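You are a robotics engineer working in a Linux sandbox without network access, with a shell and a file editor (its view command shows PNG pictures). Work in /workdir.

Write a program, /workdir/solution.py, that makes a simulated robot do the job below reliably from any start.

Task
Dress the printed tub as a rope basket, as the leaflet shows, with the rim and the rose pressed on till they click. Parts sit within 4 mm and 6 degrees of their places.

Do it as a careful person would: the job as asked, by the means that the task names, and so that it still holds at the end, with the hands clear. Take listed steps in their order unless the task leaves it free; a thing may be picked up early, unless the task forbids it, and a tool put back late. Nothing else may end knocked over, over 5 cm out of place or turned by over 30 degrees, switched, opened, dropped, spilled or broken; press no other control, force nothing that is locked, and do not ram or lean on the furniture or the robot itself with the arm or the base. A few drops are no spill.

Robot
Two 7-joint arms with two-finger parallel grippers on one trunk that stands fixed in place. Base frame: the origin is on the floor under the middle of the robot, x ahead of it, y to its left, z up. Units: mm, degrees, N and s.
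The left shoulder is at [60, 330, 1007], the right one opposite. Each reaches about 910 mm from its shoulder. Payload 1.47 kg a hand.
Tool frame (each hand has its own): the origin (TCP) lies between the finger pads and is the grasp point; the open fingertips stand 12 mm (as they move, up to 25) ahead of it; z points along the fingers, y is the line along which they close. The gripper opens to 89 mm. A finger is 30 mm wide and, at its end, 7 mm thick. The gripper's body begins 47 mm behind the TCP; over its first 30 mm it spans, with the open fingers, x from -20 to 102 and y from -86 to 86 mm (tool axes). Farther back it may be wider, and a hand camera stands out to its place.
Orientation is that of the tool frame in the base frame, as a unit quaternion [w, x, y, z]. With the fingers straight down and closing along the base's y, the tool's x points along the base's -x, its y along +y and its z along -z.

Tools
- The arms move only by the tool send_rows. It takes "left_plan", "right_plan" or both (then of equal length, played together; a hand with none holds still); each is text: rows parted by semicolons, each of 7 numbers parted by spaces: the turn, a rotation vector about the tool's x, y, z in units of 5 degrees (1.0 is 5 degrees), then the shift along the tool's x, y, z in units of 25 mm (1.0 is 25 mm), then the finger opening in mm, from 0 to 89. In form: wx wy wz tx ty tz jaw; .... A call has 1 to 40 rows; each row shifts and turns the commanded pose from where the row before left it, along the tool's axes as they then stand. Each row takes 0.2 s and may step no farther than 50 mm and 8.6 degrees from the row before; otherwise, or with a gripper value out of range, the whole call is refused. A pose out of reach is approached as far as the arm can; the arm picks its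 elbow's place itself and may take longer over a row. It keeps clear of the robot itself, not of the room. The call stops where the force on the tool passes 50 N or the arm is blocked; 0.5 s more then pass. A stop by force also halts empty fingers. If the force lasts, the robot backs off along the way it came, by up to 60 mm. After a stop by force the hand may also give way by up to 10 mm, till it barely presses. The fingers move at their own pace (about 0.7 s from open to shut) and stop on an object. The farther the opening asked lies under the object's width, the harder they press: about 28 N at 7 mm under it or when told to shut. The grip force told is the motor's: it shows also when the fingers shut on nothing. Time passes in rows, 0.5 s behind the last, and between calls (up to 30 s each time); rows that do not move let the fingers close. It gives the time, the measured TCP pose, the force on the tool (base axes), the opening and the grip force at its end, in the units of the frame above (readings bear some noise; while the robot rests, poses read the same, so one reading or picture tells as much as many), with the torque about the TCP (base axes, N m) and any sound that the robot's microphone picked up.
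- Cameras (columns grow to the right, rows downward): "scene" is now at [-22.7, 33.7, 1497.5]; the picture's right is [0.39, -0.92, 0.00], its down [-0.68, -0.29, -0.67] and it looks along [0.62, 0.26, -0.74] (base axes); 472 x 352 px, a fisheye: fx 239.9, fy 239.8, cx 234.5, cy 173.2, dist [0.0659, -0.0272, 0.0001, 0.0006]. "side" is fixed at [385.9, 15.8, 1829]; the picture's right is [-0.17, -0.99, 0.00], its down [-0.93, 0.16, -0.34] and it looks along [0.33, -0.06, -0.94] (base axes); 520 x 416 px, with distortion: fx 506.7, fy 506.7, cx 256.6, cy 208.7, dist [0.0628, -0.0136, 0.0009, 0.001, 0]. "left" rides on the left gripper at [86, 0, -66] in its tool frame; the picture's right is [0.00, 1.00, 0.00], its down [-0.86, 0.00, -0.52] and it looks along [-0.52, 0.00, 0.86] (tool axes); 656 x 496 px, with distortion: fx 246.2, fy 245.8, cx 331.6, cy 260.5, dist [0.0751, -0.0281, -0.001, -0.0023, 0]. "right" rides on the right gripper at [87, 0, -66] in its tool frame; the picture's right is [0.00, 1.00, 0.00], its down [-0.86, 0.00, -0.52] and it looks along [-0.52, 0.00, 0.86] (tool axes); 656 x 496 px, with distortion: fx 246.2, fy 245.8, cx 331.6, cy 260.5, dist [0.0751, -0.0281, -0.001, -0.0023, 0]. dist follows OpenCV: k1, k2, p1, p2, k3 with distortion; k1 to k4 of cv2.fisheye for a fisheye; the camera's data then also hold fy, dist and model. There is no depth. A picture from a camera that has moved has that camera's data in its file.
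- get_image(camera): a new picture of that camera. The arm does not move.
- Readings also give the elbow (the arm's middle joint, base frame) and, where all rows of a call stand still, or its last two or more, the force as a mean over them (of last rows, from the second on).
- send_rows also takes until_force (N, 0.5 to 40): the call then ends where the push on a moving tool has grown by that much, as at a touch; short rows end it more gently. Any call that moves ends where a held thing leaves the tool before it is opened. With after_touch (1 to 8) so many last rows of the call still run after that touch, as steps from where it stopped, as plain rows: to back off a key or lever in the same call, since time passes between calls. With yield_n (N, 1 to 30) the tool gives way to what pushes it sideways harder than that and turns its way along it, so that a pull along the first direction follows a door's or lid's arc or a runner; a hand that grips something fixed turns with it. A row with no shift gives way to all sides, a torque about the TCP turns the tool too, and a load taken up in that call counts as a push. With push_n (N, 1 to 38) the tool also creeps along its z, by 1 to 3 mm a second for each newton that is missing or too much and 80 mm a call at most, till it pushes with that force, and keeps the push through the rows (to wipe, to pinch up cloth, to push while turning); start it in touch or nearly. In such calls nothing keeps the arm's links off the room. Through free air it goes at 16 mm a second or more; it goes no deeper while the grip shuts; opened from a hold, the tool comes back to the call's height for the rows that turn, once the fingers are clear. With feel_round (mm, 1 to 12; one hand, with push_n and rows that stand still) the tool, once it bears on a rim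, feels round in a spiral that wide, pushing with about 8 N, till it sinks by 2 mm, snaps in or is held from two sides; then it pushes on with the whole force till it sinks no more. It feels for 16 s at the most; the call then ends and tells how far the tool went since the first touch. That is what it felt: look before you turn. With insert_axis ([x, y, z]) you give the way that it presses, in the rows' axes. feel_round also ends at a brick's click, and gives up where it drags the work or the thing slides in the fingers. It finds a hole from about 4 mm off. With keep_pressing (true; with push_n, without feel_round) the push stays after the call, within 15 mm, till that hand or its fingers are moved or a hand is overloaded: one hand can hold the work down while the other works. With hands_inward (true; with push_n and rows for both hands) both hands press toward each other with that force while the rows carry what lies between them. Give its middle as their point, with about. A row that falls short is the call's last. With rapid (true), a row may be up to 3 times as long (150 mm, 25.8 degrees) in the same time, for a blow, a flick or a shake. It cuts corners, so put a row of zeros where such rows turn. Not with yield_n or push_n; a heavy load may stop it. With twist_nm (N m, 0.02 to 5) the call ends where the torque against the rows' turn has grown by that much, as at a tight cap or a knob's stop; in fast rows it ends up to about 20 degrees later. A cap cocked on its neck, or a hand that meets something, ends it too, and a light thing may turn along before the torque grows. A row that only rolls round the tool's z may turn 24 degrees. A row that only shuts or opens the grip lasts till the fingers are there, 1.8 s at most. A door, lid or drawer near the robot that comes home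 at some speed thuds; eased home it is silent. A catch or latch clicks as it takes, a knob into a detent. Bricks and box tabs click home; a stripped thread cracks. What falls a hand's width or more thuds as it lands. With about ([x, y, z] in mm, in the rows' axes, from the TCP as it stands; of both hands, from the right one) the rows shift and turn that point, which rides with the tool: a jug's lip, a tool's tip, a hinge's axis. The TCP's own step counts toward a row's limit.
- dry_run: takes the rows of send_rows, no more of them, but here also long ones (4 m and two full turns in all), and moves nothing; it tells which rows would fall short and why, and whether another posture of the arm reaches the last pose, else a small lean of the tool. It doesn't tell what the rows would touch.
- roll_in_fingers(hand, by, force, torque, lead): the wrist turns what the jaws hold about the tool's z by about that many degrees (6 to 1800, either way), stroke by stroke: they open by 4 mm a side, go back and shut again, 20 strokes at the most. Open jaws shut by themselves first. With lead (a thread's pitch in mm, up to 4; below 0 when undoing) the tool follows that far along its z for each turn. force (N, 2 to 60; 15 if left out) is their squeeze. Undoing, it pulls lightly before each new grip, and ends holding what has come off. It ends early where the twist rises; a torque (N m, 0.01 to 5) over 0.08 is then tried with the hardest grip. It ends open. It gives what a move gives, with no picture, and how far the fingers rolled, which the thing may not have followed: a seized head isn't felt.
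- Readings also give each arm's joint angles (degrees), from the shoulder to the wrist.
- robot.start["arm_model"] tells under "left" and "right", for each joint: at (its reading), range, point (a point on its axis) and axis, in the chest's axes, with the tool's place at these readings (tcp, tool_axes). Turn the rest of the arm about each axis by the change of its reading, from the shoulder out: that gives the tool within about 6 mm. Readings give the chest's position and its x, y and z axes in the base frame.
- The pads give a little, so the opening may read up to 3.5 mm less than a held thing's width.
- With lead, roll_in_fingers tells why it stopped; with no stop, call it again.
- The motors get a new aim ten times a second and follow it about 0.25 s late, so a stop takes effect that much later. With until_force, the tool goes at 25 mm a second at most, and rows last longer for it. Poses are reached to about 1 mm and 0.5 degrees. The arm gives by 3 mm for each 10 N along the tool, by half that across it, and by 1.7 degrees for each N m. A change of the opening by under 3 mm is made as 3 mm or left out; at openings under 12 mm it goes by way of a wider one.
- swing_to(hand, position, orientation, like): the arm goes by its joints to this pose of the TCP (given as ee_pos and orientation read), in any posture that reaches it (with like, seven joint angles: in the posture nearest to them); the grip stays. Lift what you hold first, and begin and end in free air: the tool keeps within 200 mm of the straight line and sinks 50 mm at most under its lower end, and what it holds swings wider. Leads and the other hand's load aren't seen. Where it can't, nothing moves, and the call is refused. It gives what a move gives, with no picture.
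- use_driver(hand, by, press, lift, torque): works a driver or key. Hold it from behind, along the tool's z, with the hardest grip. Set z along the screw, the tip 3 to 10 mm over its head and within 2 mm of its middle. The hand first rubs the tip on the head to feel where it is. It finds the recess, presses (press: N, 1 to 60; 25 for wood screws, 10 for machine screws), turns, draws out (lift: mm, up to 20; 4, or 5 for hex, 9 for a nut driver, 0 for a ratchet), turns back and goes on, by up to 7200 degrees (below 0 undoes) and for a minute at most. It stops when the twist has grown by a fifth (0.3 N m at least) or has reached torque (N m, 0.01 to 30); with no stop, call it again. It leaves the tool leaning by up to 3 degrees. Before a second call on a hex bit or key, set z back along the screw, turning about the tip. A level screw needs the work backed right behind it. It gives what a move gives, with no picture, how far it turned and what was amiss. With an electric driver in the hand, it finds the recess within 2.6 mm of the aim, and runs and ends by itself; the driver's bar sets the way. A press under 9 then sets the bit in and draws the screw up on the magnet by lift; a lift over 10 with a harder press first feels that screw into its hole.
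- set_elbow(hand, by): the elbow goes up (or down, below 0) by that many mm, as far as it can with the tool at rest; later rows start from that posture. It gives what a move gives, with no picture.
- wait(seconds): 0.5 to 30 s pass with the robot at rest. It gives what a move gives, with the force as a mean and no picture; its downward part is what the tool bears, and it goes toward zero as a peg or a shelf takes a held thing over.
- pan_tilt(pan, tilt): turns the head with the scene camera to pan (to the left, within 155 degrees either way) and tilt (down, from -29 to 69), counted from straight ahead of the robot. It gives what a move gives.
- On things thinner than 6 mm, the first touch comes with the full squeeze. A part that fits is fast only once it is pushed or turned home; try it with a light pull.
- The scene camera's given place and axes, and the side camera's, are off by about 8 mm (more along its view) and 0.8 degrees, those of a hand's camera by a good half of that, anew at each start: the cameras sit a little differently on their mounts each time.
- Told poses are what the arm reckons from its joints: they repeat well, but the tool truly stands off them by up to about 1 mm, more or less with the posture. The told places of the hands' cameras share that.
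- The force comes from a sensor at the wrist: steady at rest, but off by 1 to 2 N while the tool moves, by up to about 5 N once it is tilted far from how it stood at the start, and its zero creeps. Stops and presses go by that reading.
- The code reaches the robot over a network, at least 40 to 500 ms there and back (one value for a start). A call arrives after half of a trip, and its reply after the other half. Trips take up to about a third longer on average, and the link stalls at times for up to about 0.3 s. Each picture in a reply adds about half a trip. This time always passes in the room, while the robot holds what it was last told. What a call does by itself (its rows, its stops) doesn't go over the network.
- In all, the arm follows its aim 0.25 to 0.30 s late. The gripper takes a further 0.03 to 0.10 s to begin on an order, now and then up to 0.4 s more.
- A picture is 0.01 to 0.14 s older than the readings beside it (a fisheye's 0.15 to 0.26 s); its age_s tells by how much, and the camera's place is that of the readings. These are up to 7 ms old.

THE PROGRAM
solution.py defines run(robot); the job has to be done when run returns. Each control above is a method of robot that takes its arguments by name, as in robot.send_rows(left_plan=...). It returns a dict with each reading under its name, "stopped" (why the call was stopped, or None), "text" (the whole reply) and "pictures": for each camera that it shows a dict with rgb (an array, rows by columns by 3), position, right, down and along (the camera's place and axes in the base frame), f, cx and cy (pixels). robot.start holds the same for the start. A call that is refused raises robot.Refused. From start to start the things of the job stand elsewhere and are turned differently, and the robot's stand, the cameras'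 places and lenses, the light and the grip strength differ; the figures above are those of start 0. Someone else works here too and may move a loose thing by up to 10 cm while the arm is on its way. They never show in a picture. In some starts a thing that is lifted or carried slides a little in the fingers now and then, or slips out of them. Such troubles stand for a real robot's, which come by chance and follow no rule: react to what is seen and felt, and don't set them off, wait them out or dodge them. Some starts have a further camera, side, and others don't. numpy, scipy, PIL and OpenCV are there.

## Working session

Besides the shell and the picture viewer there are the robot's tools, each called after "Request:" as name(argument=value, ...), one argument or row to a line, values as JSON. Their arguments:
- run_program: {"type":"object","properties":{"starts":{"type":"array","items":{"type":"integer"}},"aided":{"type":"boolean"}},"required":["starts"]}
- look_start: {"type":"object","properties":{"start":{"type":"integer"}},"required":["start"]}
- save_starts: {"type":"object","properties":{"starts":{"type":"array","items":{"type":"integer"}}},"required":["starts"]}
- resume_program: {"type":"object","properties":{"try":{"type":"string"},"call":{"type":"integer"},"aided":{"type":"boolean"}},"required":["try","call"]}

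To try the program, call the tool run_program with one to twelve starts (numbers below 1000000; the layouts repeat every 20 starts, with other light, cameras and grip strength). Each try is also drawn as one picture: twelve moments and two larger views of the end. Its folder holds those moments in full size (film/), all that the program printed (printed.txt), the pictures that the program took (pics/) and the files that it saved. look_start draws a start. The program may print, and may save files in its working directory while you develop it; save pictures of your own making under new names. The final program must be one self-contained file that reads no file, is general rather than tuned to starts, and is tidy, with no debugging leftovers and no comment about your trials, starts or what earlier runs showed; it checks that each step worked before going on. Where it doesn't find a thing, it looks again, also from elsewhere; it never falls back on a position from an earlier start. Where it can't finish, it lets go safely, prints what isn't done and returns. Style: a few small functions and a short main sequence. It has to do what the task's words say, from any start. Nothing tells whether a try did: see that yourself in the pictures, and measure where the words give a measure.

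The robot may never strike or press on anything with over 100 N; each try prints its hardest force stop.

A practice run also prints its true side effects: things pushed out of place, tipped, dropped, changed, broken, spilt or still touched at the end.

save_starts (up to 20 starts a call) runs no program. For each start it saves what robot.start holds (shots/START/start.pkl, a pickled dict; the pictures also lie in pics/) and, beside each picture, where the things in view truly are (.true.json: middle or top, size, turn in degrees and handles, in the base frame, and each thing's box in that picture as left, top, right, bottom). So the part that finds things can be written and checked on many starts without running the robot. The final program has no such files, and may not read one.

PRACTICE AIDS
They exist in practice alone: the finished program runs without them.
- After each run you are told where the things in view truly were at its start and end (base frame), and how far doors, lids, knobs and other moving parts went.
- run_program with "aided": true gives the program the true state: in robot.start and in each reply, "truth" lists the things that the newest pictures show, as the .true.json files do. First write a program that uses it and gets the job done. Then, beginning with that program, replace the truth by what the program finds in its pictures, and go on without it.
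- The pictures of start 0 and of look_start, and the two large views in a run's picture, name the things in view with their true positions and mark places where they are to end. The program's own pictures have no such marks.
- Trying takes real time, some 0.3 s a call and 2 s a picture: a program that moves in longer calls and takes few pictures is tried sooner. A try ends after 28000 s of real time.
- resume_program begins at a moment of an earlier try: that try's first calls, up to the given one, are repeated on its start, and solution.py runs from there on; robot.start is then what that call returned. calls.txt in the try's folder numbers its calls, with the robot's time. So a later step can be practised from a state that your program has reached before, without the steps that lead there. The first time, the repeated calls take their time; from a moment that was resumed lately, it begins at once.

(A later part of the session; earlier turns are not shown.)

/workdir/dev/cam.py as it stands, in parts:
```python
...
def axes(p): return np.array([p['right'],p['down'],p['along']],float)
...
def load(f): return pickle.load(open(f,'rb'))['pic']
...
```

View /workdir/v/a.png

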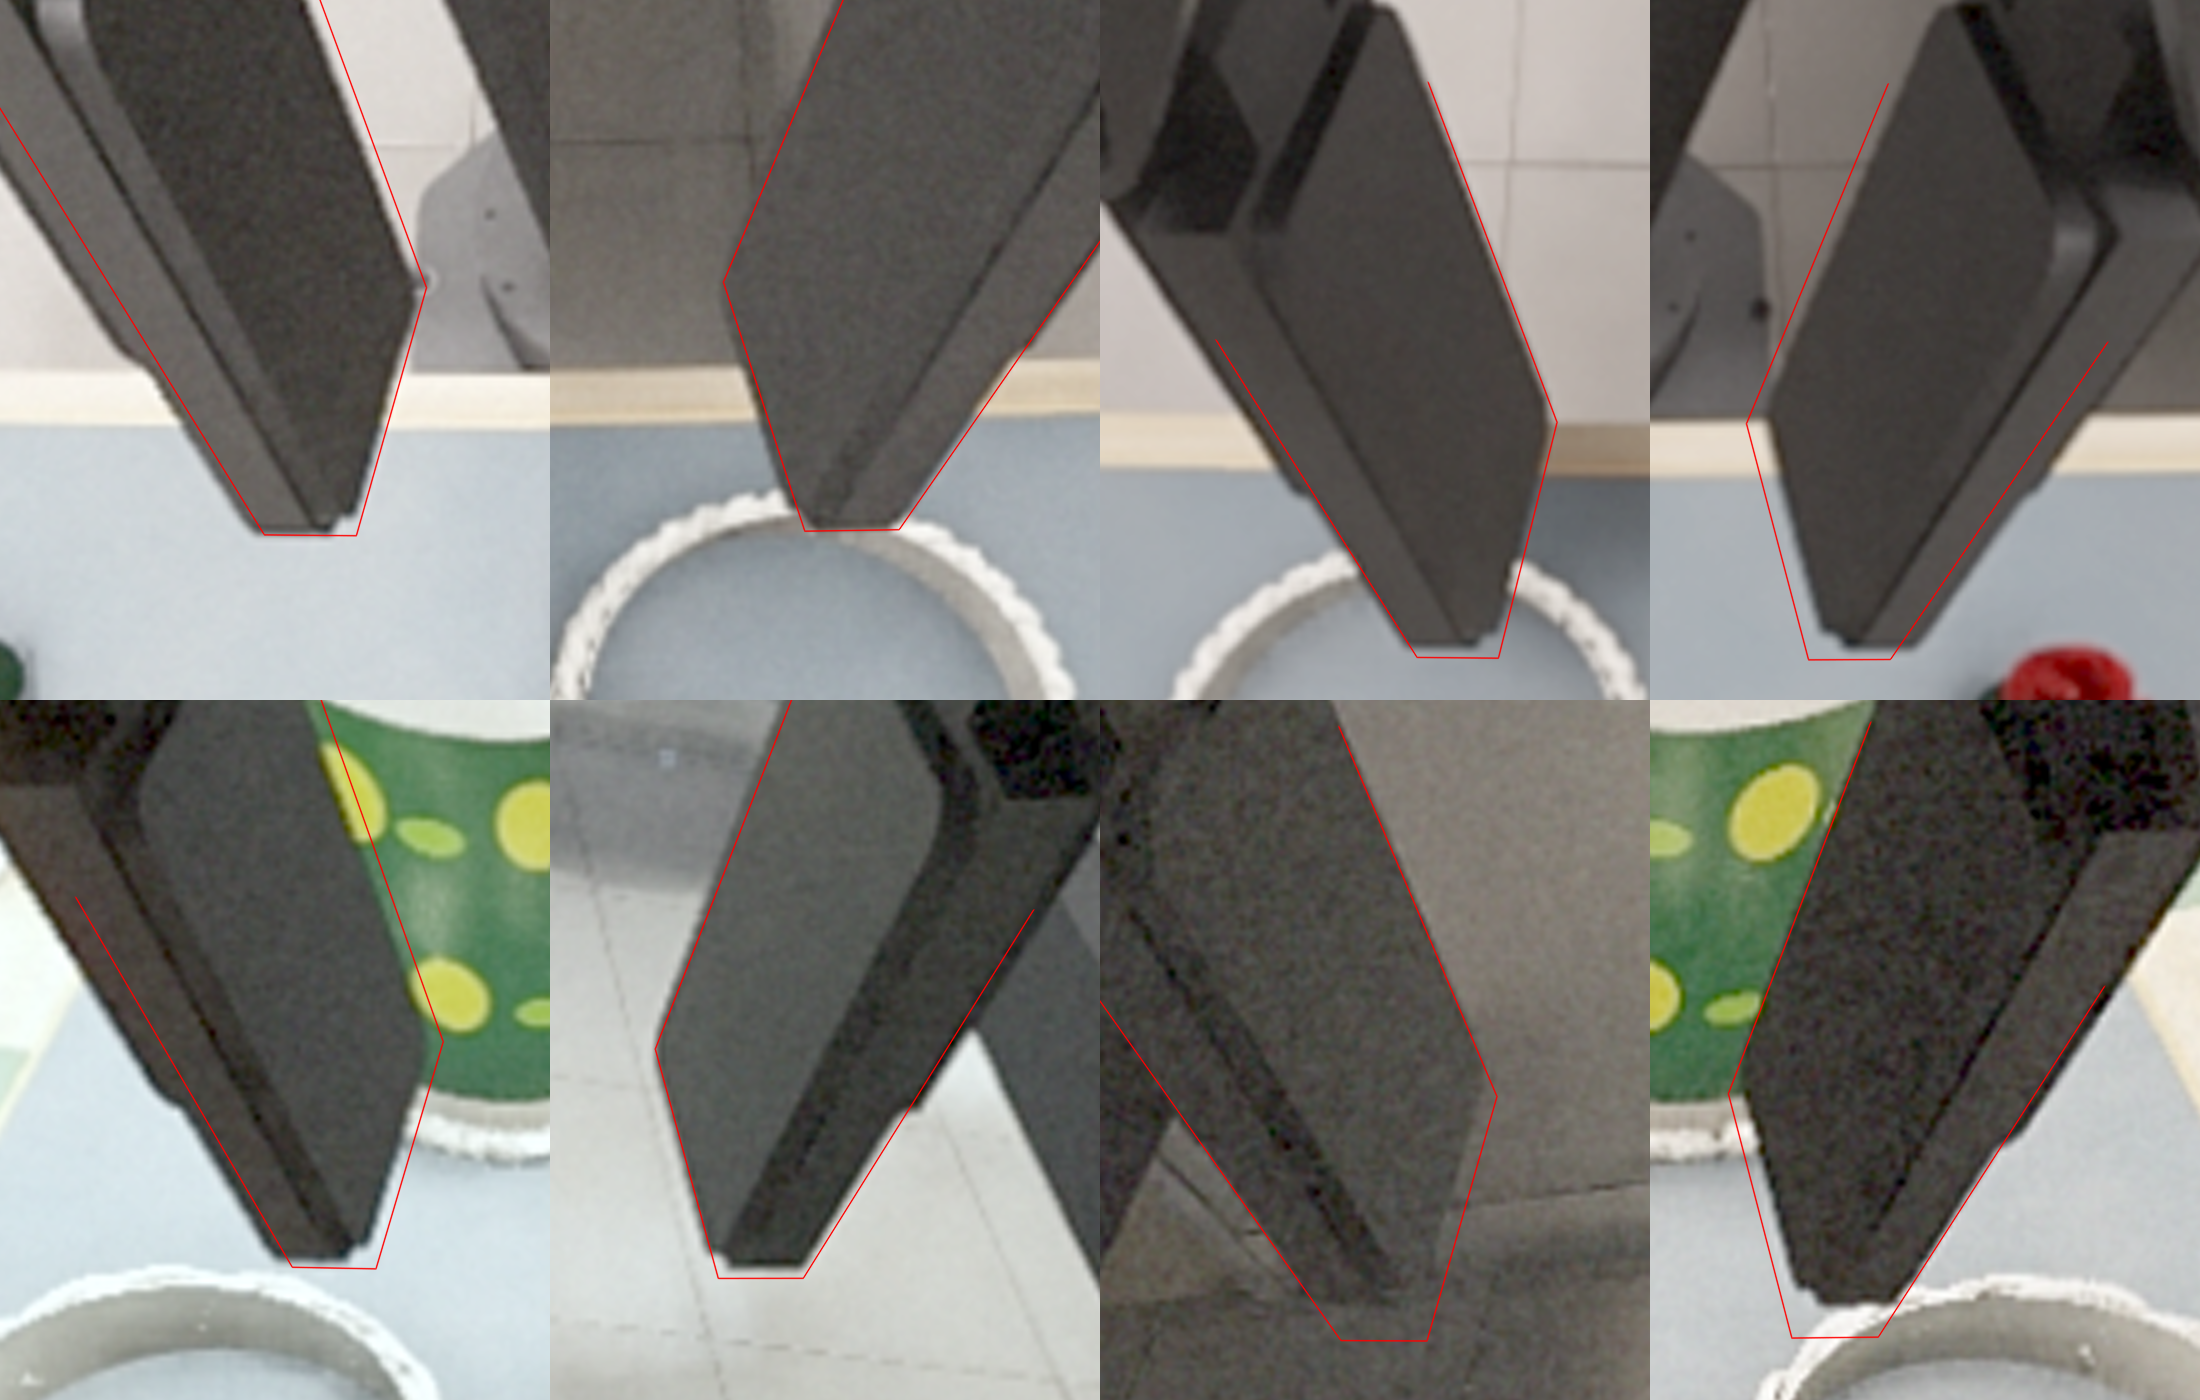

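```bash
cd /workdir; cat > dev/v1.py <<'E'
import numpy as np, cv2, pickle, glob, time
from scipy.spatial.transform import Rotation as Rot
np.set_printoptions(precision=2, suppress=True, linewidth=170)
RNG=np.random.default_rng(0)
class View:
    def __init__(self, picture, eye, axes):
        self.eye, self.axes, self.p = np.array(eye,float), np.array(axes,float), picture
        self.log = np.log(cv2.GaussianBlur(picture['rgb'].astype(np.float32), (0, 0), 0.7) + 8)
    def pixels(self, points):
        p=self.p; k=p['dist']
        c = ((points - self.eye) @ self.axes.T).astype(np.float32)
        x, y = c[..., 0] / np.maximum(c[..., 2], 1), c[..., 1] / np.maximum(c[..., 2], 1)
        r2 = np.minimum(x * x + y * y, 3)
        s = 1 + r2 * (k[0] + r2 * k[1])
        u = x * s + 2 * k[2] * x * y + k[3] * (r2 + 2 * x * x)
        v = y * s + 2 * k[3] * x * y + k[2] * (r2 + 2 * y * y)
        return (p['f'] * u + p['cx']).astype(np.float32), (p['fy'] * v + p['cy']).astype(np.float32)
    def colour(self, points):
        u,v=self.pixels(points)
        return cv2.remap(self.log, u, v, cv2.INTER_LINEAR, borderValue=(np.nan,)*3)
def search(score, guess, spread, gaps=(3,.7), rounds=16, count=240):
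    mean, cov = np.array(guess, float), np.diag(np.square(spread).astype(float))
    for gap in np.geomspace(*gaps, rounds):
        tries = RNG.multivariate_normal(mean, cov, count)
        best = tries[np.argsort(-score(tries, gap))[:count // 8]]
        cov = .3*cov + .7*(best - mean).T @ (best - mean) / len(best)
        mean = best.mean(0)
    return mean, score(mean[None], gap)[0]
def soft(x,c): return np.nan_to_num(x/(abs(x)+c))
def toolR(q): return Rot.from_quat([*q[1:],q[0]]).as_matrix()
def paxes(p): return np.array([p['right'],p['down'],p['along']],float)
E
cat > dev/f3.py <<'E'
from v1 import *
from scipy.optimize import minimize
def finger(d):
    yo,yo2,zt,yi,zp,xp=d
    seg=[([15,yo,-1],[15,yo,11],[0,1,0],8),([15,yo2,-17],[15,yo2,-6],[0,1,0],6),([15,46.5,zt],[15,50.5,zt],[0,0,1],8),([-12,yi,zp],[12,yi,zp],[0,-1,0],10),([-xp,yi,-18],[-xp,yi,9],[0,-1,0],10)]
    P=np.vstack([np.linspace(a,b,n) for a,b,o,n in seg]); N=np.vstack([[o]*n for a,b,o,n in seg])
    return np.vstack([P,P*[1,-1,1]]),np.vstack([N,N*[1,-1,1]])
V=[]
for f in sorted(glob.glob('/workdir/shots/*/start.pkl')):
    s=pickle.load(open(f,'rb'))
    for h in ('left','right'):
        p=s['pictures'][h]; R=toolR(s[h+'_orientation'])
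        if s[h+'_gripper_width']<88: print(f,'closed'); continue
        V.append((f.split('/')[-2]+h[0],View(p,(p['position']-np.array(s[h+'_ee_pos']))@R,paxes(p)@R)))
print(np.mean([v.eye for n,v in V],0),np.std([v.eye for n,v in V],0),np.mean([v.axes for n,v in V],0))
def sc(v,d):
    P,N=finger(d)
    def f(t,gap):
        Q=P+np.cross(np.radians(t[:,None,3:]),P-v.eye)-t[:,None,:3]
        return soft((v.colour(Q+gap*N)-v.colour(Q-gap*N)).mean(-1),.6).mean(1)-.0015*((t[:,3:]/.5)**2).sum(1)
    return f
d=np.array([51.4,52.4,12,44.4,11.5,14.5])
for it in range(3):
    X=[search(sc(v,d),np.zeros(6),[4,4,4,.3,.3,.3],gaps=(4,.6),rounds=25) for n,v in V]
    S=np.array([x[1] for x in X]); X=np.array([x[0] for x in X])
    print(d,S.mean().round(3),X.mean(0),X.std(0))
    d=minimize(lambda d:-sum(sc(v,d)(x[None],.6)[0] for (n,v),x in zip(V,X)),d,method='Powell',options=dict(xtol=.02,ftol=1e-4)).x
for (n,v),x,s in zip(V,X,S): print(n,x,round(s,2),v.eye)
E
cd dev; time python3 f3.py
```

```text
[ 86.33   0.   -65.67] [0.5  0.43 1.07] [[ 0.    1.   -0.  ]
 [-0.86  0.   -0.52]
 [-0.52  0.    0.86]]
[51.4 52.4 12.  44.4 11.5 14.5] 0.644 [-0.69 -0.14  1.12  0.01 -0.05  0.02] [3.64 2.2  5.34 0.27 0.21 0.2 ]
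[51.54 52.54 11.71 44.27 11.9  13.9 ] 0.663 [-0.65 -0.16  1.21  0.01 -0.01  0.04] [3.64 2.2  5.35 0.26 0.23 0.19]
[51.54 52.54 11.71 44.26 11.9  13.87] 0.663 [-0.62 -0.14  1.26  0.01  0.01  0.03] [3.65 2.23 5.34 0.26 0.21 0.19]
0l [-1.34  0.92  6.26  0.71 -0.16  0.26] 0.56 [ 86.6   -0.17 -64.6 ]
0r [-1.85  0.61 -4.55 -0.04 -0.25  0.14] 0.56 [ 86.1    0.83 -66.5 ]
1l [ 3.3   0.23 -1.2  -0.28  0.11 -0.05] 0.66 [ 86.43   0.3  -64.73]
1r [-1.97 -2.71  1.95 -0.    0.12 -0.16] 0.67 [ 86.1    0.43 -66.8 ]
10l [-6.72  1.38  5.33 -0.05  0.31  0.4 ] 0.7 [ 86.4  -0.1 -64.9]
10r [ 0.18  3.06 -3.56 -0.02  0.06 -0.05] 0.68 [ 86.43  -0.57 -66.83]
1005l [ 7.51 -5.51 -7.71 -0.12 -0.13 -0.32] 0.61 [ 86.17  -0.27 -63.77]
1005r [-6.    3.06  7.98  0.54  0.15  0.02] 0.62 [ 87.3   0.7 -66.9]
103l [ 0.69  1.36  3.51  0.35  0.41 -0.04] 0.69 [ 86.57   0.23 -65.17]
103r [-5.07 -0.33  8.8   0.12  0.34 -0.2 ] 0.67 [ 85.67  -0.14 -66.97]
11l [-5.61 -2.14  6.81 -0.51  0.86 -0.02] 0.66 [ 86.1  -0.2 -65.2]
11r [ 1.23  0.04  2.32 -0.29 -0.07  0.21] 0.7 [ 87.13  -0.43 -66.75]
12l [-1.26 -0.92 -4.23 -0.14 -0.28 -0.02] 0.69 [ 86.37   0.2  -64.97]
12r [-1.01 -4.29  3.92 -0.1   0.09 -0.29] 0.64 [ 85.7    0.53 -67.1 ]
13l [-1.04  0.7   0.28 -0.15 -0.04  0.35] 0.7 [ 86.3   0.3 -65. ]
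13r [-4.38 -1.35 -0.4  -0.05  0.32 -0.1 ] 0.68 [ 86.77   0.53 -66.57]
14l [-3.32  0.59  4.46  0.28  0.31  0.24] 0.66 [ 86.6    0.16 -65.2 ]
14r [ 0.34  0.22 -0.53 -0.18  0.01 -0.23] 0.6 [ 85.83  -0.37 -66.44]
15l [ 6.03  0.94 -6.48  0.19 -0.16  0.14] 0.62 [ 86.5    0.03 -64.9 ]
15r [ 6.19  0.66 -3.21  0.22 -0.28 -0.1 ] 0.65 [ 85.67  -0.47 -66.77]
16l [ 2.31 -1.65  7.62  0.19 -0.09 -0.05] 0.68 [ 86.33  -0.37 -64.83]
16r [-0.42 -5.19 -7.17 -0.2  -0.02 -0.11] 0.62 [ 87.    -0.27 -66.5 ]
17l [ 3.19 -3.35 -0.77 -0.18  0.02  0.24] 0.65 [ 86.2   0.  -64.9]
17r [-1.75 -2.81 -1.45 -0.11 -0.1   0.07] 0.67 [ 87.17  -0.27 -66.57]
18l [-1.61  1.38  8.1   0.11  0.07 -0.02] 0.72 [ 86.37   0.   -65.17]
18r [-0.66  3.12  6.07  0.45  0.05 -0.2 ] 0.7 [ 86.76   0.61 -66.57]
19l [ 2.32  0.73  5.09 -0.22 -0.03  0.37] 0.67 [ 86.3    0.34 -64.9 ]
19r [-1.52  0.94  3.14  0.12  0.02 -0.08] 0.65 [ 86.27   0.73 -67.17]
2l [-1.89 -1.06 -1.82  0.11  0.11  0.19] 0.72 [ 86.33   0.3  -64.93]
2r [-3.4   0.47 -0.52 -0.13 -0.02  0.31] 0.69 [ 86.1   0.5 -66.3]
20l [-1.48 -1.13 -4.94 -0.19 -0.11 -0.03] 0.68 [ 86.2    0.13 -64.9 ]
20r [1.17 3.35 3.13 0.07 0.02 0.06] 0.69 [ 85.7  -0.4 -66.9]
20006l [ 3.26 -0.03 -9.07  0.21 -0.1   0.13] 0.6 [ 86.6    0.07 -65.1 ]
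20006r [-3.02  1.16  6.15  0.03  0.16 -0.08] 0.71 [ 86.8   0.6 -66.5]
21l [ 0.21  0.75 -1.25 -0.16  0.03  0.06] 0.7 [ 86.3   0.  -65. ]
21r [ 2.1  -2.8   3.63 -0.55 -0.07  0.18] 0.66 [ 86.5   -0.77 -66.5 ]
3l [-4.03  1.96 -1.84  0.11 -0.09  0.18] 0.62 [ 86.6  -0.1 -64.5]
3r [  4.68  -0.25 -12.87  -0.09  -0.26  -0.05] 0.6 [ 84.4   -0.57 -62.1 ]
300007l [-0.91  1.23 -0.02  0.54 -0.12 -0.03] 0.68 [ 86.2   0.1 -64.9]
300007r [-0.55  1.74 -1.27 -0.23 -0.19  0.04] 0.66 [ 86.1  -0.5 -66.5]
4l [-5.42 -0.89  0.45 -0.26  0.16  0.31] 0.67 [ 86.2   0.3 -64.5]
4r [-0.28  3.29  6.54  0.16  0.05 -0.06] 0.68 [ 85.6   -0.01 -66.9 ]
42l [-2.61 -2.94 -0.13  0.21  0.25 -0.31] 0.69 [ 86.1    0.13 -64.7 ]
42r [ 2.36  3.15  0.57  0.52 -0.07 -0.04] 0.62 [ 85.84   0.66 -66.63]
5l [-4.27  0.87 12.31  0.52  0.11 -0.02] 0.72 [ 86.7  -0.1 -64.5]
5r [-6.09 -1.05  9.79  0.22 -0.06 -0.28] 0.71 [ 86.97   0.2  -66.87]
504l [ 1.56 -0.51 -1.6  -0.19 -0.12  0.23] 0.69 [ 86.2   -0.09 -65.  ]
504r [ 3.71  1.42  0.37 -0.08 -0.11  0.03] 0.68 [ 86.   -0.6 -66.7]
6l [-3.16 -1.27  8.62 -0.12  0.35  0.3 ] 0.67 [ 86.57  -0.23 -64.77]
6r [-4.57 -0.88  5.86  0.06  0.19 -0.27] 0.68 [ 86.87  -0.8  -66.77]
7l [-2.74 -0.82 -0.73 -0.01 -0.16 -0.08] 0.65 [ 86.57  -0.22 -64.57]
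7r [ 3.41  0.81  0.07 -0.16 -0.13  0.05] 0.71 [ 86.7  -1.1 -66.6]
777l [-3.59 -2.35  6.68  0.01 -0.16 -0.16] 0.65 [ 86.9   -0.15 -64.6 ]
777r [-5.45 -1.9   2.4  -0.37  0.1   0.12] 0.67 [ 86.7   1.  -66.9]
8l [ 5.23 -1.75 -3.79 -0.06 -0.38 -0.07] 0.66 [ 86.6   0.2 -64.8]
8r [-6.02 -4.97  5.62 -0.23  0.14 -0.23] 0.63 [ 86.97   0.23 -66.67]
9l [ 6.41  3.77 -5.99  0.32 -0.3   0.15] 0.68 [ 86.3   -0.07 -64.6 ]
9r [ 7.07  2.22 -7.3  -0.2  -0.37  0.36] 0.63 [ 85.07  -0.57 -65.97]
999988l [-4.58 -3.17 10.74 -0.3   0.2   0.11] 0.65 [ 86.4   0.2 -64.9]
999988r [-2.31  3.53  5.59 -0.01  0.01  0.22] 0.63 [ 85.7   -0.34 -66.6 ]
real	0m20.979s
user	0m20.039s
sys	0m0.758s
```

```bash
cd /workdir; cat > dev/lib2.py <<'E'
import numpy as np, cv2, pickle
from scipy.spatial.transform import Rotation as Rot
np.set_printoptions(precision=1, suppress=True, linewidth=160)
UP = np.array([0., 0, 1]); TIP = 24.4
def turn(axis, deg): return Rot.from_euler(axis, deg, degrees=True).as_matrix()
def attitude(heading, lean=0, roll=0):
    return turn('z', heading) @ turn('y', 180 - lean) @ turn('z', roll)
def wrap(a): return (a + 180) % 360 - 180
def azim(v): return np.degrees(np.arctan2(v[1], v[0]))
class Hand:
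    def __init__(s, robot, side):
        s.robot, s.side, s.sign, s.jaw = robot, side, 1 if side == 'left' else -1, 89
        s.shoulder = np.array([60, 330 * s.sign, 1007.])
        s.read(robot.start)
    def read(s, reply):
        w, *xyz = reply[s.side + '_orientation']
        s.pos, s.rot = np.array(reply[s.side + '_ee_pos'], float), Rot.from_quat([*xyz, w]).as_matrix()
        s.width, s.force = reply[s.side + '_gripper_width'], np.array(reply[s.side + '_contact_force'])
        s.rep = reply
        return reply
    def wrist(s, pos, rot):
        b = azim(pos - s.shoulder)
        return b + wrap(azim(rot[:, 0]) - b)
    def move(s, pos=None, rot=None, jaw=None, step=40, hold=1, **kw):
        pos = s.pos if pos is None else np.array(pos, float); rot = s.rot if rot is None else rot
        s.jaw = s.jaw if jaw is None else jaw
        spin = s.wrist(pos, rot) - s.wrist(s.pos, s.rot)
        rest = Rot.from_matrix(s.rot.T @ turn('z', -spin) @ rot).as_rotvec()
        n = int(min(40 - hold, max(np.linalg.norm(pos - s.pos) / step, (abs(spin) + np.degrees(np.linalg.norm(rest))) / 8) + 1))
        R = [turn('z', spin * k / n) @ s.rot @ Rot.from_rotvec(rest * k / n).as_matrix() for k in range(n + 1)]
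        rows = [[*np.degrees(Rot.from_matrix(a.T @ b).as_rotvec()) / 5, *(pos - s.pos) @ a / n / 25, s.jaw] for a, b in zip(R, R[1:])]
        rows += [[0] * 6 + [s.jaw]] * hold
        plan = '; '.join(' '.join('%.4f' % v for v in row) for row in rows)
        rep = s.read(s.robot.send_rows(**{s.side + '_plan': plan}, **kw))
        ex = [l[:110] for l in rep['text'].split('\n') if not l.startswith(('time', 'left_', 'right_', 'chest', 'head', 'left joints', 'right joints'))]
        err = np.linalg.norm(s.pos - pos)
        if ex or err > 2.5: print('   t%.1f' % rep['time'], s.side, s.pos, 'err', s.pos - pos, 'F', s.force, 'w', s.width, ex)
        return rep
    def lookout(s):
        return np.array([600, 300 * s.sign, 1010.]), turn('x', -15 * s.sign) @ attitude(0, 20, 180)
    def home(s):
        p, R = s.lookout(); q = Rot.from_matrix(R).as_quat()
        s.read(s.robot.swing_to(hand=s.side, position=p.tolist(), orientation=[float(q[3]), *map(float, q[:3])], like=[0, 0, 0, 110, 0, 50, 0]))
        print(s.side, s.rep[s.side + '_joint angles'], s.rep['time'])
    def pic(s, name):
        rep = s.read(s.robot.get_image(camera=s.side)); s.n = getattr(s, 'n', 0) + 1
        pickle.dump({'pic': rep['pictures'][s.side], 'truth': rep.get('truth'), 'pose': (s.pos, s.rot), 'side': s.side, 'width': s.width, 'time': rep['time']}, open('%05d_%s_%s.pkl' % (rep['time'] * 10, s.side[0], name), 'wb'))
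        return rep.get('truth')
E
cat > dev/e8.py <<'E'
K = {'braid': (25, 10, 55), 'plait': (12, 7, 55), 'pearl': (14, 8, 55), 'rim': (16, 10, 52), 'lid': (32, 14, 0), 'rose': (27, 21, 0)}
def pickout(T, name, near=None, lo=0, hi=9999):
    c = [t for t in T if name in t['name'] and lo < t['centre'][2] < hi]
    if name != 'printed' and hi < 9999:
        tub = [t for t in T if 'printed' in t['name']]
        if tub: c = [t for t in c if np.linalg.norm(np.subtract(t['centre'], tub[0]['centre'])[:2]) > 30]
    if near is not None: c.sort(key=lambda t: np.linalg.norm(np.subtract(t['centre'][:2], near[:2])))
    return c[0] if c else None
def say(tag, t): print('  ', tag, t and (t['name'], t['centre'], t['yaw'], t['tilt'], t['foot_top_z']))
def one(H, h, name, near):
    ht, depth, rg = K[name]
    T = h.pic(name + '_look'); t = pickout(T, name, near, hi=850); say('look', t)
    tub = np.array(pickout(T, 'printed')['centre'])
    R = attitude(0, 0, 90 * h.sign) if rg else attitude(0, 14, 0)
    off = np.array([-rg, 0, ht - depth]) - R @ [0, 0, TIP]
    for k in range(3):
        c = np.array([*t['centre'][:2], t['foot_top_z'][1] - ht if t['tilt'] < 3 else t['centre'][2] - ht / 2])
        if k == 0: h.move(c + off + [0, 0, 170], R, jaw=26 if rg else 40 if name == 'lid' else 52)
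        h.move(c + off + [0, 0, 45 - ht + depth], R, hold=2)
        t = pickout(h.pic(name + '_close'), name, c, hi=850); say('close', t)
        if t is None: return False
        if np.linalg.norm(np.subtract(t['centre'][:2], c[:2])) < 3: break
    if t['tilt'] > 3: print('TILTED'); off[2] += 4
    h.move(c + off, R, step=6, until_force=5, hold=2)
    h.move(jaw=0, hold=3); print('   width', h.width)
    if h.width < 3: return False
    say('grip', pickout(h.pic(name + '_grip'), name, c))
    h.move(c + off + 45 * UP, R, step=20, hold=0)
    d = (c - tub) * [1, 1, 0]; st = tub * [1, 1, 0] + d * min(1, 160 / np.linalg.norm(d))
    seat = {'lid': 887, 'rose': 913}.get(name, 884)
    for p in (st + 794 * UP, st + (seat + 30) * UP):
        if h.width > 3: h.move(p + off, R, step=25)
    if h.width < 3: return False
    t = pickout(h.pic(name + '_held'), name, st, lo=880); say('held', t); print('      nominal', h.pos - off)
    h.move(tub * [1, 1, 0] + (seat + 30) * UP + off, R, step=25, hold=2)
    if h.width < 3: return False
    T = h.pic(name + '_over'); t = pickout(T, name, tub, lo=890); say('over', t); print('      nominal', h.pos - off)
    tub = np.array(pickout(T, 'lid' if name == 'rose' else 'printed')['centre'])
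    d = (tub - t['centre']) * [1, 1, 0]
    h.move(h.pos + d - 22 * UP, R, step=15, hold=2)
    if h.width < 3: return False
    say('near', pickout(h.pic(name + '_near'), name, tub, lo=880))
    go = ht - depth - 1 + 8 if rg else 8 + 7 + 4
    if name == 'rim': go = 8 + 3
    h.move(h.pos - go * UP, R, step=2, until_force=4)
    if name == 'rose': press(h, R)
    h.move(jaw=h.width + 15, hold=2)
    h.move(h.pos + 60 * UP, R, step=25, hold=2)
    T = h.pic(name + '_after')
    for t in T:
        if np.linalg.norm(np.subtract(t['centre'][:2], tub[:2])) < 60 and 'board' not in t['name']: say('after', t)
    return True
def press(h, R):
    p0 = h.pos.copy(); cmd = 0
    for i in range(14):
        p = p0 * [1, 1, 0] + (h.pos[2] - 4) * UP
        rep = h.move(p, R, step=2, hold=1); cmd += 4
        print('   press', h.pos - p0, h.force)
        if 'snap' in rep['text'] or h.force[2] > 38: break
    for i in range(4):
        h.move(p0 * [1, 1, 0] + (h.pos[2] + cmd / 4) * UP, R, step=4, hold=1); print('   back', h.pos - p0, h.force)
def press_rim(h):
    R = attitude(-15 * h.sign, 15, 180)
    h.move([700, 0, 965], R, jaw=89, hold=2)
    c = np.array(pickout(h.pic('rim_top'), 'printed')['centre'])
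    p = np.array([c[0], c[1], 896]) - R @ [-15, 0, 12]
    h.move(p, R, step=15); h.move(p - 14 * UP, R, step=2, until_force=4)
    press(h, R)
    h.move(h.pos + 60 * UP, R, hold=2)
    for t in h.pic('rim_pressed'):
        if t['name'] in ('printed tub', 'satin rim'): say('pressed', t)
def run(robot):
    L, R = H = Hand(robot, 'left'), Hand(robot, 'right')
    for h in H: h.home()
    for h in H:
        p, r = h.lookout()
        h.move(p + [100, 0, 0], r, hold=2); h.pic('cal'); h.move(p, r, hold=2)
    for name, near in [('braid', (602, 190)), ('braid', (752, -190)), ('plait', (602, 340)), ('pearl', (752, -340)), ('plait', (602, -340)), ('braid', (752, 190)), ('rim', (752, 340)), ('lid', (602, -190)), ('rose', (587, -20))]:
        h = L if near[1] > 0 else R
        for k in range(3):
            print('==', name, h.side, h.rep['time'])
            ok = one(H, h, name, np.array(near))
            if not ok: h.move(h.pos * [1, 1, 0] + 990 * UP, jaw=40)
            if ok and name == 'rim': press_rim(h)
            h.move(h.pos * [1, 1, 0] + max(990, h.pos[2]) * UP, hold=0); h.move(*h.lookout(), jaw=89, hold=2)
            if ok: break
    h.pic('end')
E
cat dev/lib2.py dev/e8.py > solution.py
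```

```text
(no output)
```

Request:
run_program(
  starts=[3],
  aided=true,
)

```text
start 3: the program crashed; ended at 10 s after 4 calls; force stops 0; side effects: none; picture: runs/013_start3/film.png
truly, at the start (base frame, mm): printed tub middle [712.0, 0.0, 816.0], turned -90.0 degrees; braid hoop middle [602.0, 190.0, 761.0], turned -90.0 degrees; braid hoop middle [752.0, -190.0, 761.0], turned -90.0 degrees; plait hoop middle [602.0, 340.0, 755.0], turned -90.0 degrees; pearl hoop middle [752.0, -340.0, 756.0], turned -90.0 degrees; plait hoop middle [602.0, -340.0, 755.0], turned -90.0 degrees; braid hoop middle [752.0, 190.0, 761.0], turned -90.0 degrees; coiled tub lid middle [602.0, -190.0, 765.0], turned -90.0 degrees; satin rim middle [752.0, 340.0, 757.0], turned -90.0 degrees; rose knob middle [587.0, -20.0, 762.0], turned -90.0 degrees
truly, at the end (base frame, mm): printed tub middle [712.0, 0.0, 816.0], turned -90.0 degrees; braid hoop middle [602.0, 190.0, 761.0], turned -90.0 degrees; braid hoop middle [752.0, -190.0, 761.0], turned -90.0 degrees; plait hoop middle [602.0, 340.0, 755.0], turned -90.0 degrees; pearl hoop middle [752.0, -340.0, 756.0], turned -90.0 degrees; plait hoop middle [602.0, -340.0, 755.0], turned -90.0 degrees; braid hoop middle [752.0, 190.0, 761.0], turned -90.0 degrees; coiled tub lid middle [602.0, -190.0, 765.0], turned -90.0 degrees; satin rim middle [752.0, 340.0, 757.0], turned -90.0 degrees; rose knob middle [587.0, -20.0, 762.0], turned -90.0 degrees; grey work board middle [677.0, 0.0, 744.0], turned -90.0 degrees; napkin middle [876.0, 562.0, 758.0], its own corners [[880.0, 675.0, 741.0], [917.0, 583.0, 741.0], [835.0, 468.0, 741.0], [790.0, 622.0, 741.0]], 33% lying open; leaflet middle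 [979.0, -238.0, 873.0], turned -89.0 degrees
left [-0.9, -1.3, -0.4, 118.6, 21.0, 44.3, -11.4] 3.8
right [26.0, -1.6, -27.0, 118.8, 19.8, 44.0, -10.5] 7.4
Traceback (most recent call last):
  File "solution.py", line 125, in run
    h.move(p + [100, 0, 0], r, hold=2); h.pic('cal'); h.move(p, r, hold=2)
                                        ~~~~~^^^^^^^
  File "solution.py", line 46, in pic
    rep = s.read(s.robot.get_image(camera=s.side)); s.n = getattr(s, 'n', 0) + 1
  File "solution.py", line 16, in read
    w, *xyz = reply[s.side + '_orientation']
              ~~~~~^^^^^^^^^^^^^^^^^^^^^^^^^
KeyError: 'left_orientation'
```

```bash
cd /workdir; sed -i 's/rep = s.read(s.robot.get_image(camera=s.side)); s.n = getattr(s, .n., 0) + 1/rep = s.robot.get_image(camera=s.side)/; s/rep\[.time.\]}, open(.%05d_%s_%s.pkl. % (rep\[.time.\] \* 10/s.rep["time"]}, open("%05d_%s_%s.pkl" % (s.rep["time"] * 10/' dev/lib2.py; tail -5 dev/lib2.py; cat dev/lib2.py dev/e8.py > solution.py
```

```text
        print(s.side, s.rep[s.side + '_joint angles'], s.rep['time'])
    def pic(s, name):
        rep = s.robot.get_image(camera=s.side)
        pickle.dump({'pic': rep['pictures'][s.side], 'truth': rep.get('truth'), 'pose': (s.pos, s.rot), 'side': s.side, 'width': s.width, 'time': s.rep["time"]}, open("%05d_%s_%s.pkl" % (s.rep["time"] * 10, s.side[0], name), 'wb'))
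        return rep.get('truth')
```

Request:
run_program(
  starts=[3],
  aided=true,
)

```text
start 3: the program ran to its end; ended at 382 s after 223 calls; force stops 0; side effects: none; picture: runs/014_start3/film.png
truly, at the start (base frame, mm): printed tub middle [712.0, 0.0, 816.0], turned -90.0 degrees; braid hoop middle [602.0, 190.0, 761.0], turned -90.0 degrees; braid hoop middle [752.0, -190.0, 761.0], turned -90.0 degrees; plait hoop middle [602.0, 340.0, 755.0], turned -90.0 degrees; pearl hoop middle [752.0, -340.0, 756.0], turned -90.0 degrees; plait hoop middle [602.0, -340.0, 755.0], turned -90.0 degrees; braid hoop middle [752.0, 190.0, 761.0], turned -90.0 degrees; coiled tub lid middle [602.0, -190.0, 765.0], turned -90.0 degrees; satin rim middle [752.0, 340.0, 757.0], turned -90.0 degrees; rose knob middle [587.0, -20.0, 762.0], turned -90.0 degrees
truly, at the end (base frame, mm): printed tub middle [710.0, 3.0, 816.0], turned -90.0 degrees; braid hoop middle [709.0, 2.0, 769.0], turned -88.0 degrees; braid hoop middle [711.0, 4.0, 794.0], turned -95.0 degrees; plait hoop middle [709.0, 3.0, 813.0], turned -89.0 degrees; pearl hoop middle [708.0, 3.0, 826.0], turned -90.0 degrees; plait hoop middle [708.0, 3.0, 839.0], turned -90.0 degrees; braid hoop middle [709.0, 2.0, 857.0], turned -88.0 degrees; coiled tub lid middle [708.0, 3.0, 896.0], turned -89.0 degrees; satin rim middle [710.0, 3.0, 879.0], turned -96.0 degrees; rose knob middle [708.0, 3.0, 919.0], turned -90.0 degrees; grey work board middle [677.0, 0.0, 744.0], turned -90.0 degrees; leaflet middle [979.0, -238.0, 873.0], turned -89.0 degrees
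6.0])
   close ('rose knob', [587.0, -20.0, 762.0], -90.0, 0, [749.0, 776.0])
   width 31.4
   grip ('rose knob', [586.0, -20.0, 763.0], -90.0, 3, [749.0, 777.0])
   held ('rose knob', [586.0, -19.0, 956.0], -91.0, 3, [942.0, 970.0])
      nominal [586.9 -19.8 942.6]
   over ('rose knob', [711.0, 4.0, 956.0], -90.0, 3, [942.0, 971.0])
      nominal [711.4   3.4 942.7]
   near ('rose knob', [710.0, 3.0, 935.0], -90.0, 3, [920.0, 949.0])
   t355.4 right [704.9   2.5 936.5] err [-0.2  0.2  4.6] F [-0.4 -0.1  1.4] w 31.4 ['stopped in row 11 (right hand): the force on the tool changed by as much as was asked; the commanded pose now ']
   t357.1 right [705.2   2.3 936.1] err [ 0.3 -0.2  3.6] F [-1.4 -0.3  4.5] w 31.4 []
   press [ 0.3 -0.2 -0.4] [-1.4 -0.3  4.5]
   t358.7 right [705.6   2.5 935.8] err [0.7 0.  3.7] F [-1.5 -0.6  8.8] w 31.4 []
   press [ 0.7  0.  -0.7] [-1.5 -0.6  8.8]
   t360.3 right [705.9   2.8 935.7] err [1.  0.3 3.9] F [-2.3 -1.4 11.6] w 31.4 []
   press [ 1.   0.3 -0.8] [-2.3 -1.4 11.6]
   t361.9 right [705.7   2.6 935.4] err [0.8 0.1 3.7] F [-0.2 -1.  14.6] w 31.4 []
   press [ 0.8  0.1 -1.1] [-0.2 -1.  14.6]
   t363.6 right [705.5   2.3 934.9] err [ 0.6 -0.2  3.5] F [-1.3 -1.3 18.4] w 31.4 ['heard: snap']
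   press [ 0.6 -0.2 -1.6] [-1.3 -1.3 18.4]
   t365.0 right [705.    2.7 934.8] err [ 0.1  0.2 -5.1] F [ 1.9 -0.5 13.8] w 31.4 []
   back [ 0.1  0.2 -1.7] [ 1.9 -0.5 13.8]
   t366.4 right [704.8   2.8 934.9] err [-0.1  0.3 -4.9] F [1.9 0.1 8.9] w 31.4 []
   back [-0.1  0.3 -1.6] [1.9 0.1 8.9]
   t367.9 right [702.9   1.7 935.3] err [-2.  -0.8 -4.6] F [0.  0.4 5.2] w 31.4 []
   back [-2.  -0.8 -1.2] [0.  0.4 5.2]
   t369.4 right [703.6   3.  936.1] err [-1.3  0.5 -4.2] F [-0.6 -0.3  0.7] w 31.4 []
   back [-1.3  0.5 -0.4] [-0.6 -0.3  0.7]
   after ('printed tub', [710.0, 3.0, 816.0], -90.0, 0, [749.0, 884.0])
   after ('braid hoop', [709.0, 2.0, 769.0], -88.0, 0, [757.0, 782.0])
   after ('braid hoop', [711.0, 4.0, 794.0], -95.0, 0, [782.0, 807.0])
   after ('plait hoop', [709.0, 3.0, 813.0], -89.0, 0, [807.0, 819.0])
   after ('pearl hoop', [708.0, 3.0, 826.0], -90.0, 0, [819.0, 833.0])
   after ('plait hoop', [708.0, 3.0, 839.0], -90.0, 0, [833.0, 845.0])
   after ('braid hoop', [709.0, 2.0, 857.0], -88.0, 0, [845.0, 870.0])
   after ('coiled tub lid', [708.0, 3.0, 896.0], -89.0, 0, [880.0, 912.0])
   after ('satin rim', [710.0, 3.0, 879.0], -96.0, 0, [871.0, 887.0])
   after ('rose knob', [708.0, 3.0, 919.0], -90.0, 0, [905.0, 932.0])
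```

```bash
cd /workdir; grep -v "after\|look\|close" runs/014_start3/printed.txt | cut -c1-230
```

```text
left [-0.9, -1.3, -0.4, 118.6, 21.0, 44.3, -11.4] 3.8
right [26.0, -1.6, -27.0, 118.8, 19.8, 44.0, -10.5] 7.4
== braid left 11.5
   width 8.9
   grip ('braid hoop', [601.0, 191.0, 762.0], -90.0, 0, [749.0, 775.0])
   held ('braid hoop', [631.0, 138.0, 927.0], -90.0, 0, [914.0, 940.0])
      nominal [631.6 138.9 914.2]
   over ('braid hoop', [712.0, 1.0, 928.0], -90.0, 1, [914.0, 941.0])
      nominal [712.6   0.5 914.9]
   near ('braid hoop', [711.0, 0.0, 905.0], -90.0, 0, [892.0, 918.0])
   t42.9 left [657.4  -0.6 910.2] err [0.  0.  0.1] F [0.1 0.3 0. ] w 24.1 ['heard: thud']
== braid right 15.5
   width 8.9
   grip ('braid hoop', [751.0, -190.0, 762.0], -90.0, 0, [749.0, 774.0])
   held ('braid hoop', [744.0, -157.0, 926.0], -90.0, 1, [913.0, 940.0])
      nominal [ 745.2 -157.1  913.7]
   over ('braid hoop', [710.0, 0.0, 926.0], -90.0, 0, [913.0, 939.0])
      nominal [711.2   0.  913.6]
   near ('braid hoop', [712.0, 0.0, 904.0], -90.0, 0, [891.0, 917.0])
== plait left 50.4
   width 8.9
   grip ('plait hoop', [602.0, 340.0, 755.0], -90.0, 0, [749.0, 761.0])
   held ('plait hoop', [662.0, 152.0, 920.0], -90.0, 0, [913.0, 926.0])
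      nominal [662.6 151.8 914.3]
   over ('plait hoop', [711.0, 0.0, 919.0], -90.0, 0, [913.0, 926.0])
      nominal [712.2  -0.3 913.6]
   near ('plait hoop', [712.0, 0.0, 898.0], -90.0, 0, [892.0, 904.0])
== pearl right 84.7
   width 8.9
   grip ('pearl hoop', [751.0, -340.0, 756.0], -90.0, 0, [749.0, 763.0])
   held ('pearl hoop', [730.0, -160.0, 921.0], -90.0, 0, [914.0, 928.0])
      nominal [ 730.6 -159.7  914. ]
   over ('pearl hoop', [711.0, -1.0, 922.0], -90.0, 0, [914.0, 929.0])
      nominal [712.3  -0.6 914.8]
   near ('pearl hoop', [713.0, 1.0, 900.0], -90.0, 0, [893.0, 907.0])
== plait right 154.5
   width 8.9
   grip ('plait hoop', [602.0, -340.0, 755.0], -90.0, 0, [749.0, 761.0])
   held ('plait hoop', [661.0, -153.0, 920.0], -90.0, 0, [913.0, 926.0])
      nominal [ 662.7 -153.   914. ]
   over ('plait hoop', [710.0, 2.0, 920.0], -90.0, 0, [914.0, 926.0])
      nominal [711.3   1.5 914.4]
   near ('plait hoop', [712.0, -1.0, 898.0], -90.0, 0, [892.0, 904.0])
== braid left 119.6
   width 8.9
   grip ('braid hoop', [752.0, 190.0, 762.0], -90.0, 0, [749.0, 774.0])
   held ('braid hoop', [744.0, 156.0, 926.0], -90.0, 0, [913.0, 939.0])
      nominal [745.5 156.  914.2]
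   over ('braid hoop', [710.0, 0.0, 925.0], -90.0, 0, [912.0, 938.0])
      nominal [711.   -0.  913.4]
   near ('braid hoop', [713.0, 0.0, 904.0], -90.0, 0, [891.0, 917.0])
== rim left 223.5
   width 13.2
   grip ('satin rim', [751.0, 340.0, 757.0], -90.0, 0, [749.0, 766.0])
   held ('satin rim', [730.0, 158.0, 922.0], -90.0, 1, [914.0, 931.0])
      nominal [730.8 159.1 913.8]
   over ('satin rim', [711.0, 0.0, 922.0], -89.0, 1, [913.0, 931.0])
      nominal [712.3  -0.5 913.7]
   near ('satin rim', [712.0, 0.0, 901.0], -89.0, 1, [892.0, 909.0])
   t254.5 left [663.8   0.3 970.1] err [-36.2   0.3   5.1] F [ 0.1  0.4 -0.3] w 88.8 ['left hand out of reach, approached as far as the arm can: row 2 (row 2: the arm is stretched; short by 3.0 mm ']
   t256.1 left [666.2   0.9 965.8] err [-56.8   3.8  54.3] F [-0.4  0.2 -0.2] w 88.8 ['left hand out of reach, approached as far as the arm can: row 2 (row 2: the arm is stretched; short by 6.0 mm ']
   t264.3 left [717.5  -1.8 903.6] err [-5.5  1.1  6.1] F [-0.1  0.3  0.8] w 88.8 ['stopped in row 37 (left hand): the force on the tool changed by as much as was asked; the commanded pose now l']
   t265.9 left [718.1  -2.7 903.5] err [ 0.6 -0.9  3.9] F [-0.2 -0.7  4. ] w 88.8 []
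   press [ 0.6 -0.9 -0.1] [-0.2 -0.7  4. ]
   t267.6 left [718.   -2.4 903.4] err [ 0.5 -0.6  3.9] F [ 0.3 -1.   7.5] w 89.1 []
   press [ 0.5 -0.6 -0.2] [ 0.3 -1.   7.5]
   t269.2 left [718.   -2.3 903.3] err [ 0.5 -0.5  3.9] F [-0.9 -0.3 11.7] w 89.1 []
   press [ 0.5 -0.5 -0.3] [-0.9 -0.3 11.7]
   t270.8 left [718.   -2.2 903.2] err [ 0.5 -0.4  3.9] F [-0.1 -0.8 15. ] w 89.1 []
   press [ 0.5 -0.4 -0.4] [-0.1 -0.8 15. ]
   t272.4 left [718.2  -2.2 903.1] err [ 0.7 -0.4  3.9] F [-1.2  0.  18.1] w 89.1 []
   press [ 0.7 -0.4 -0.5] [-1.2  0.  18.1]
   t274.1 left [717.6  -3.5 901. ] err [ 0.1 -1.7  1.9] F [ 0.6 -1.6 19.9] w 89.8 ['heard: snap']
   press [ 0.1 -1.7 -2.6] [ 0.6 -1.6 19.9]
   t275.5 left [717.3  -2.1 901.3] err [-0.2 -0.3 -5.7] F [ 2.8 -3.7 14. ] w 89.8 []
   back [-0.2 -0.3 -2.3] [ 2.8 -3.7 14. ]
   t276.9 left [715.5  -0.2 901.4] err [-2.   1.6 -5.9] F [ 1.3 -2.3  9.5] w 89.1 []
   back [-2.   1.6 -2.2] [ 1.3 -2.3  9.5]
   t278.3 left [715.9  -0.5 901.6] err [-1.6  1.3 -5.8] F [-2.4  0.   5. ] w 89.1 []
   back [-1.6  1.3 -2. ] [-2.4  0.   5. ]
   t279.7 left [718.6   0.3 903.7] err [ 1.1  2.1 -3.9] F [ 0.   0.2 -0.1] w 88.8 []
   back [1.1 2.1 0.1] [ 0.   0.2 -0.1]
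   pressed ('printed tub', [711.0, 3.0, 816.0], -90.0, 0, [749.0, 884.0])
   pressed ('satin rim', [711.0, 3.0, 879.0], -96.0, 0, [871.0, 887.0])
== lid right 189.2
   width 17.5
   grip ('coiled tub lid', [602.0, -190.0, 765.0], -90.0, 0, [749.0, 782.0])
   held ('coiled tub lid', [632.0, -137.0, 934.0], -90.0, 0, [918.0, 951.0])
      nominal [ 632.5 -136.9  917.3]
   over ('coiled tub lid', [711.0, 3.0, 933.0], -90.0, 0, [916.0, 950.0])
      nominal [711.9   3.6 916.6]
   near ('coiled tub lid', [711.0, 3.0, 911.0], -90.0, 0, [895.0, 927.0])
   t315.5 right [705.5   3.4 921. ] err [-0.5  0.   4.1] F [0.  0.1 0.7] w 17.5 ['stopped in row 11 (right hand): the force on the tool changed by as much as was asked; the commanded pose now ']
== rose right 327.5
   width 31.4
   grip ('rose knob', [586.0, -20.0, 763.0], -90.0, 3, [749.0, 777.0])
   held ('rose knob', [586.0, -19.0, 956.0], -91.0, 3, [942.0, 970.0])
      nominal [586.9 -19.8 942.6]
   over ('rose knob', [711.0, 4.0, 956.0], -90.0, 3, [942.0, 971.0])
      nominal [711.4   3.4 942.7]
   near ('rose knob', [710.0, 3.0, 935.0], -90.0, 3, [920.0, 949.0])
   t355.4 right [704.9   2.5 936.5] err [-0.2  0.2  4.6] F [-0.4 -0.1  1.4] w 31.4 ['stopped in row 11 (right hand): the force on the tool changed by as much as was asked; the commanded pose now ']
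   t357.1 right [705.2   2.3 936.1] err [ 0.3 -0.2  3.6] F [-1.4 -0.3  4.5] w 31.4 []
   press [ 0.3 -0.2 -0.4] [-1.4 -0.3  4.5]
   t358.7 right [705.6   2.5 935.8] err [0.7 0.  3.7] F [-1.5 -0.6  8.8] w 31.4 []
   press [ 0.7  0.  -0.7] [-1.5 -0.6  8.8]
   t360.3 right [705.9   2.8 935.7] err [1.  0.3 3.9] F [-2.3 -1.4 11.6] w 31.4 []
   press [ 1.   0.3 -0.8] [-2.3 -1.4 11.6]
   t361.9 right [705.7   2.6 935.4] err [0.8 0.1 3.7] F [-0.2 -1.  14.6] w 31.4 []
   press [ 0.8  0.1 -1.1] [-0.2 -1.  14.6]
   t363.6 right [705.5   2.3 934.9] err [ 0.6 -0.2  3.5] F [-1.3 -1.3 18.4] w 31.4 ['heard: snap']
   press [ 0.6 -0.2 -1.6] [-1.3 -1.3 18.4]
   t365.0 right [705.    2.7 934.8] err [ 0.1  0.2 -5.1] F [ 1.9 -0.5 13.8] w 31.4 []
   back [ 0.1  0.2 -1.7] [ 1.9 -0.5 13.8]
   t366.4 right [704.8   2.8 934.9] err [-0.1  0.3 -4.9] F [1.9 0.1 8.9] w 31.4 []
   back [-0.1  0.3 -1.6] [1.9 0.1 8.9]
   t367.9 right [702.9   1.7 935.3] err [-2.  -0.8 -4.6] F [0.  0.4 5.2] w 31.4 []
   back [-2.  -0.8 -1.2] [0.  0.4 5.2]
   t369.4 right [703.6   3.  936.1] err [-1.3  0.5 -4.2] F [-0.6 -0.3  0.7] w 31.4 []
   back [-1.3  0.5 -0.4] [-0.6 -0.3  0.7]
```

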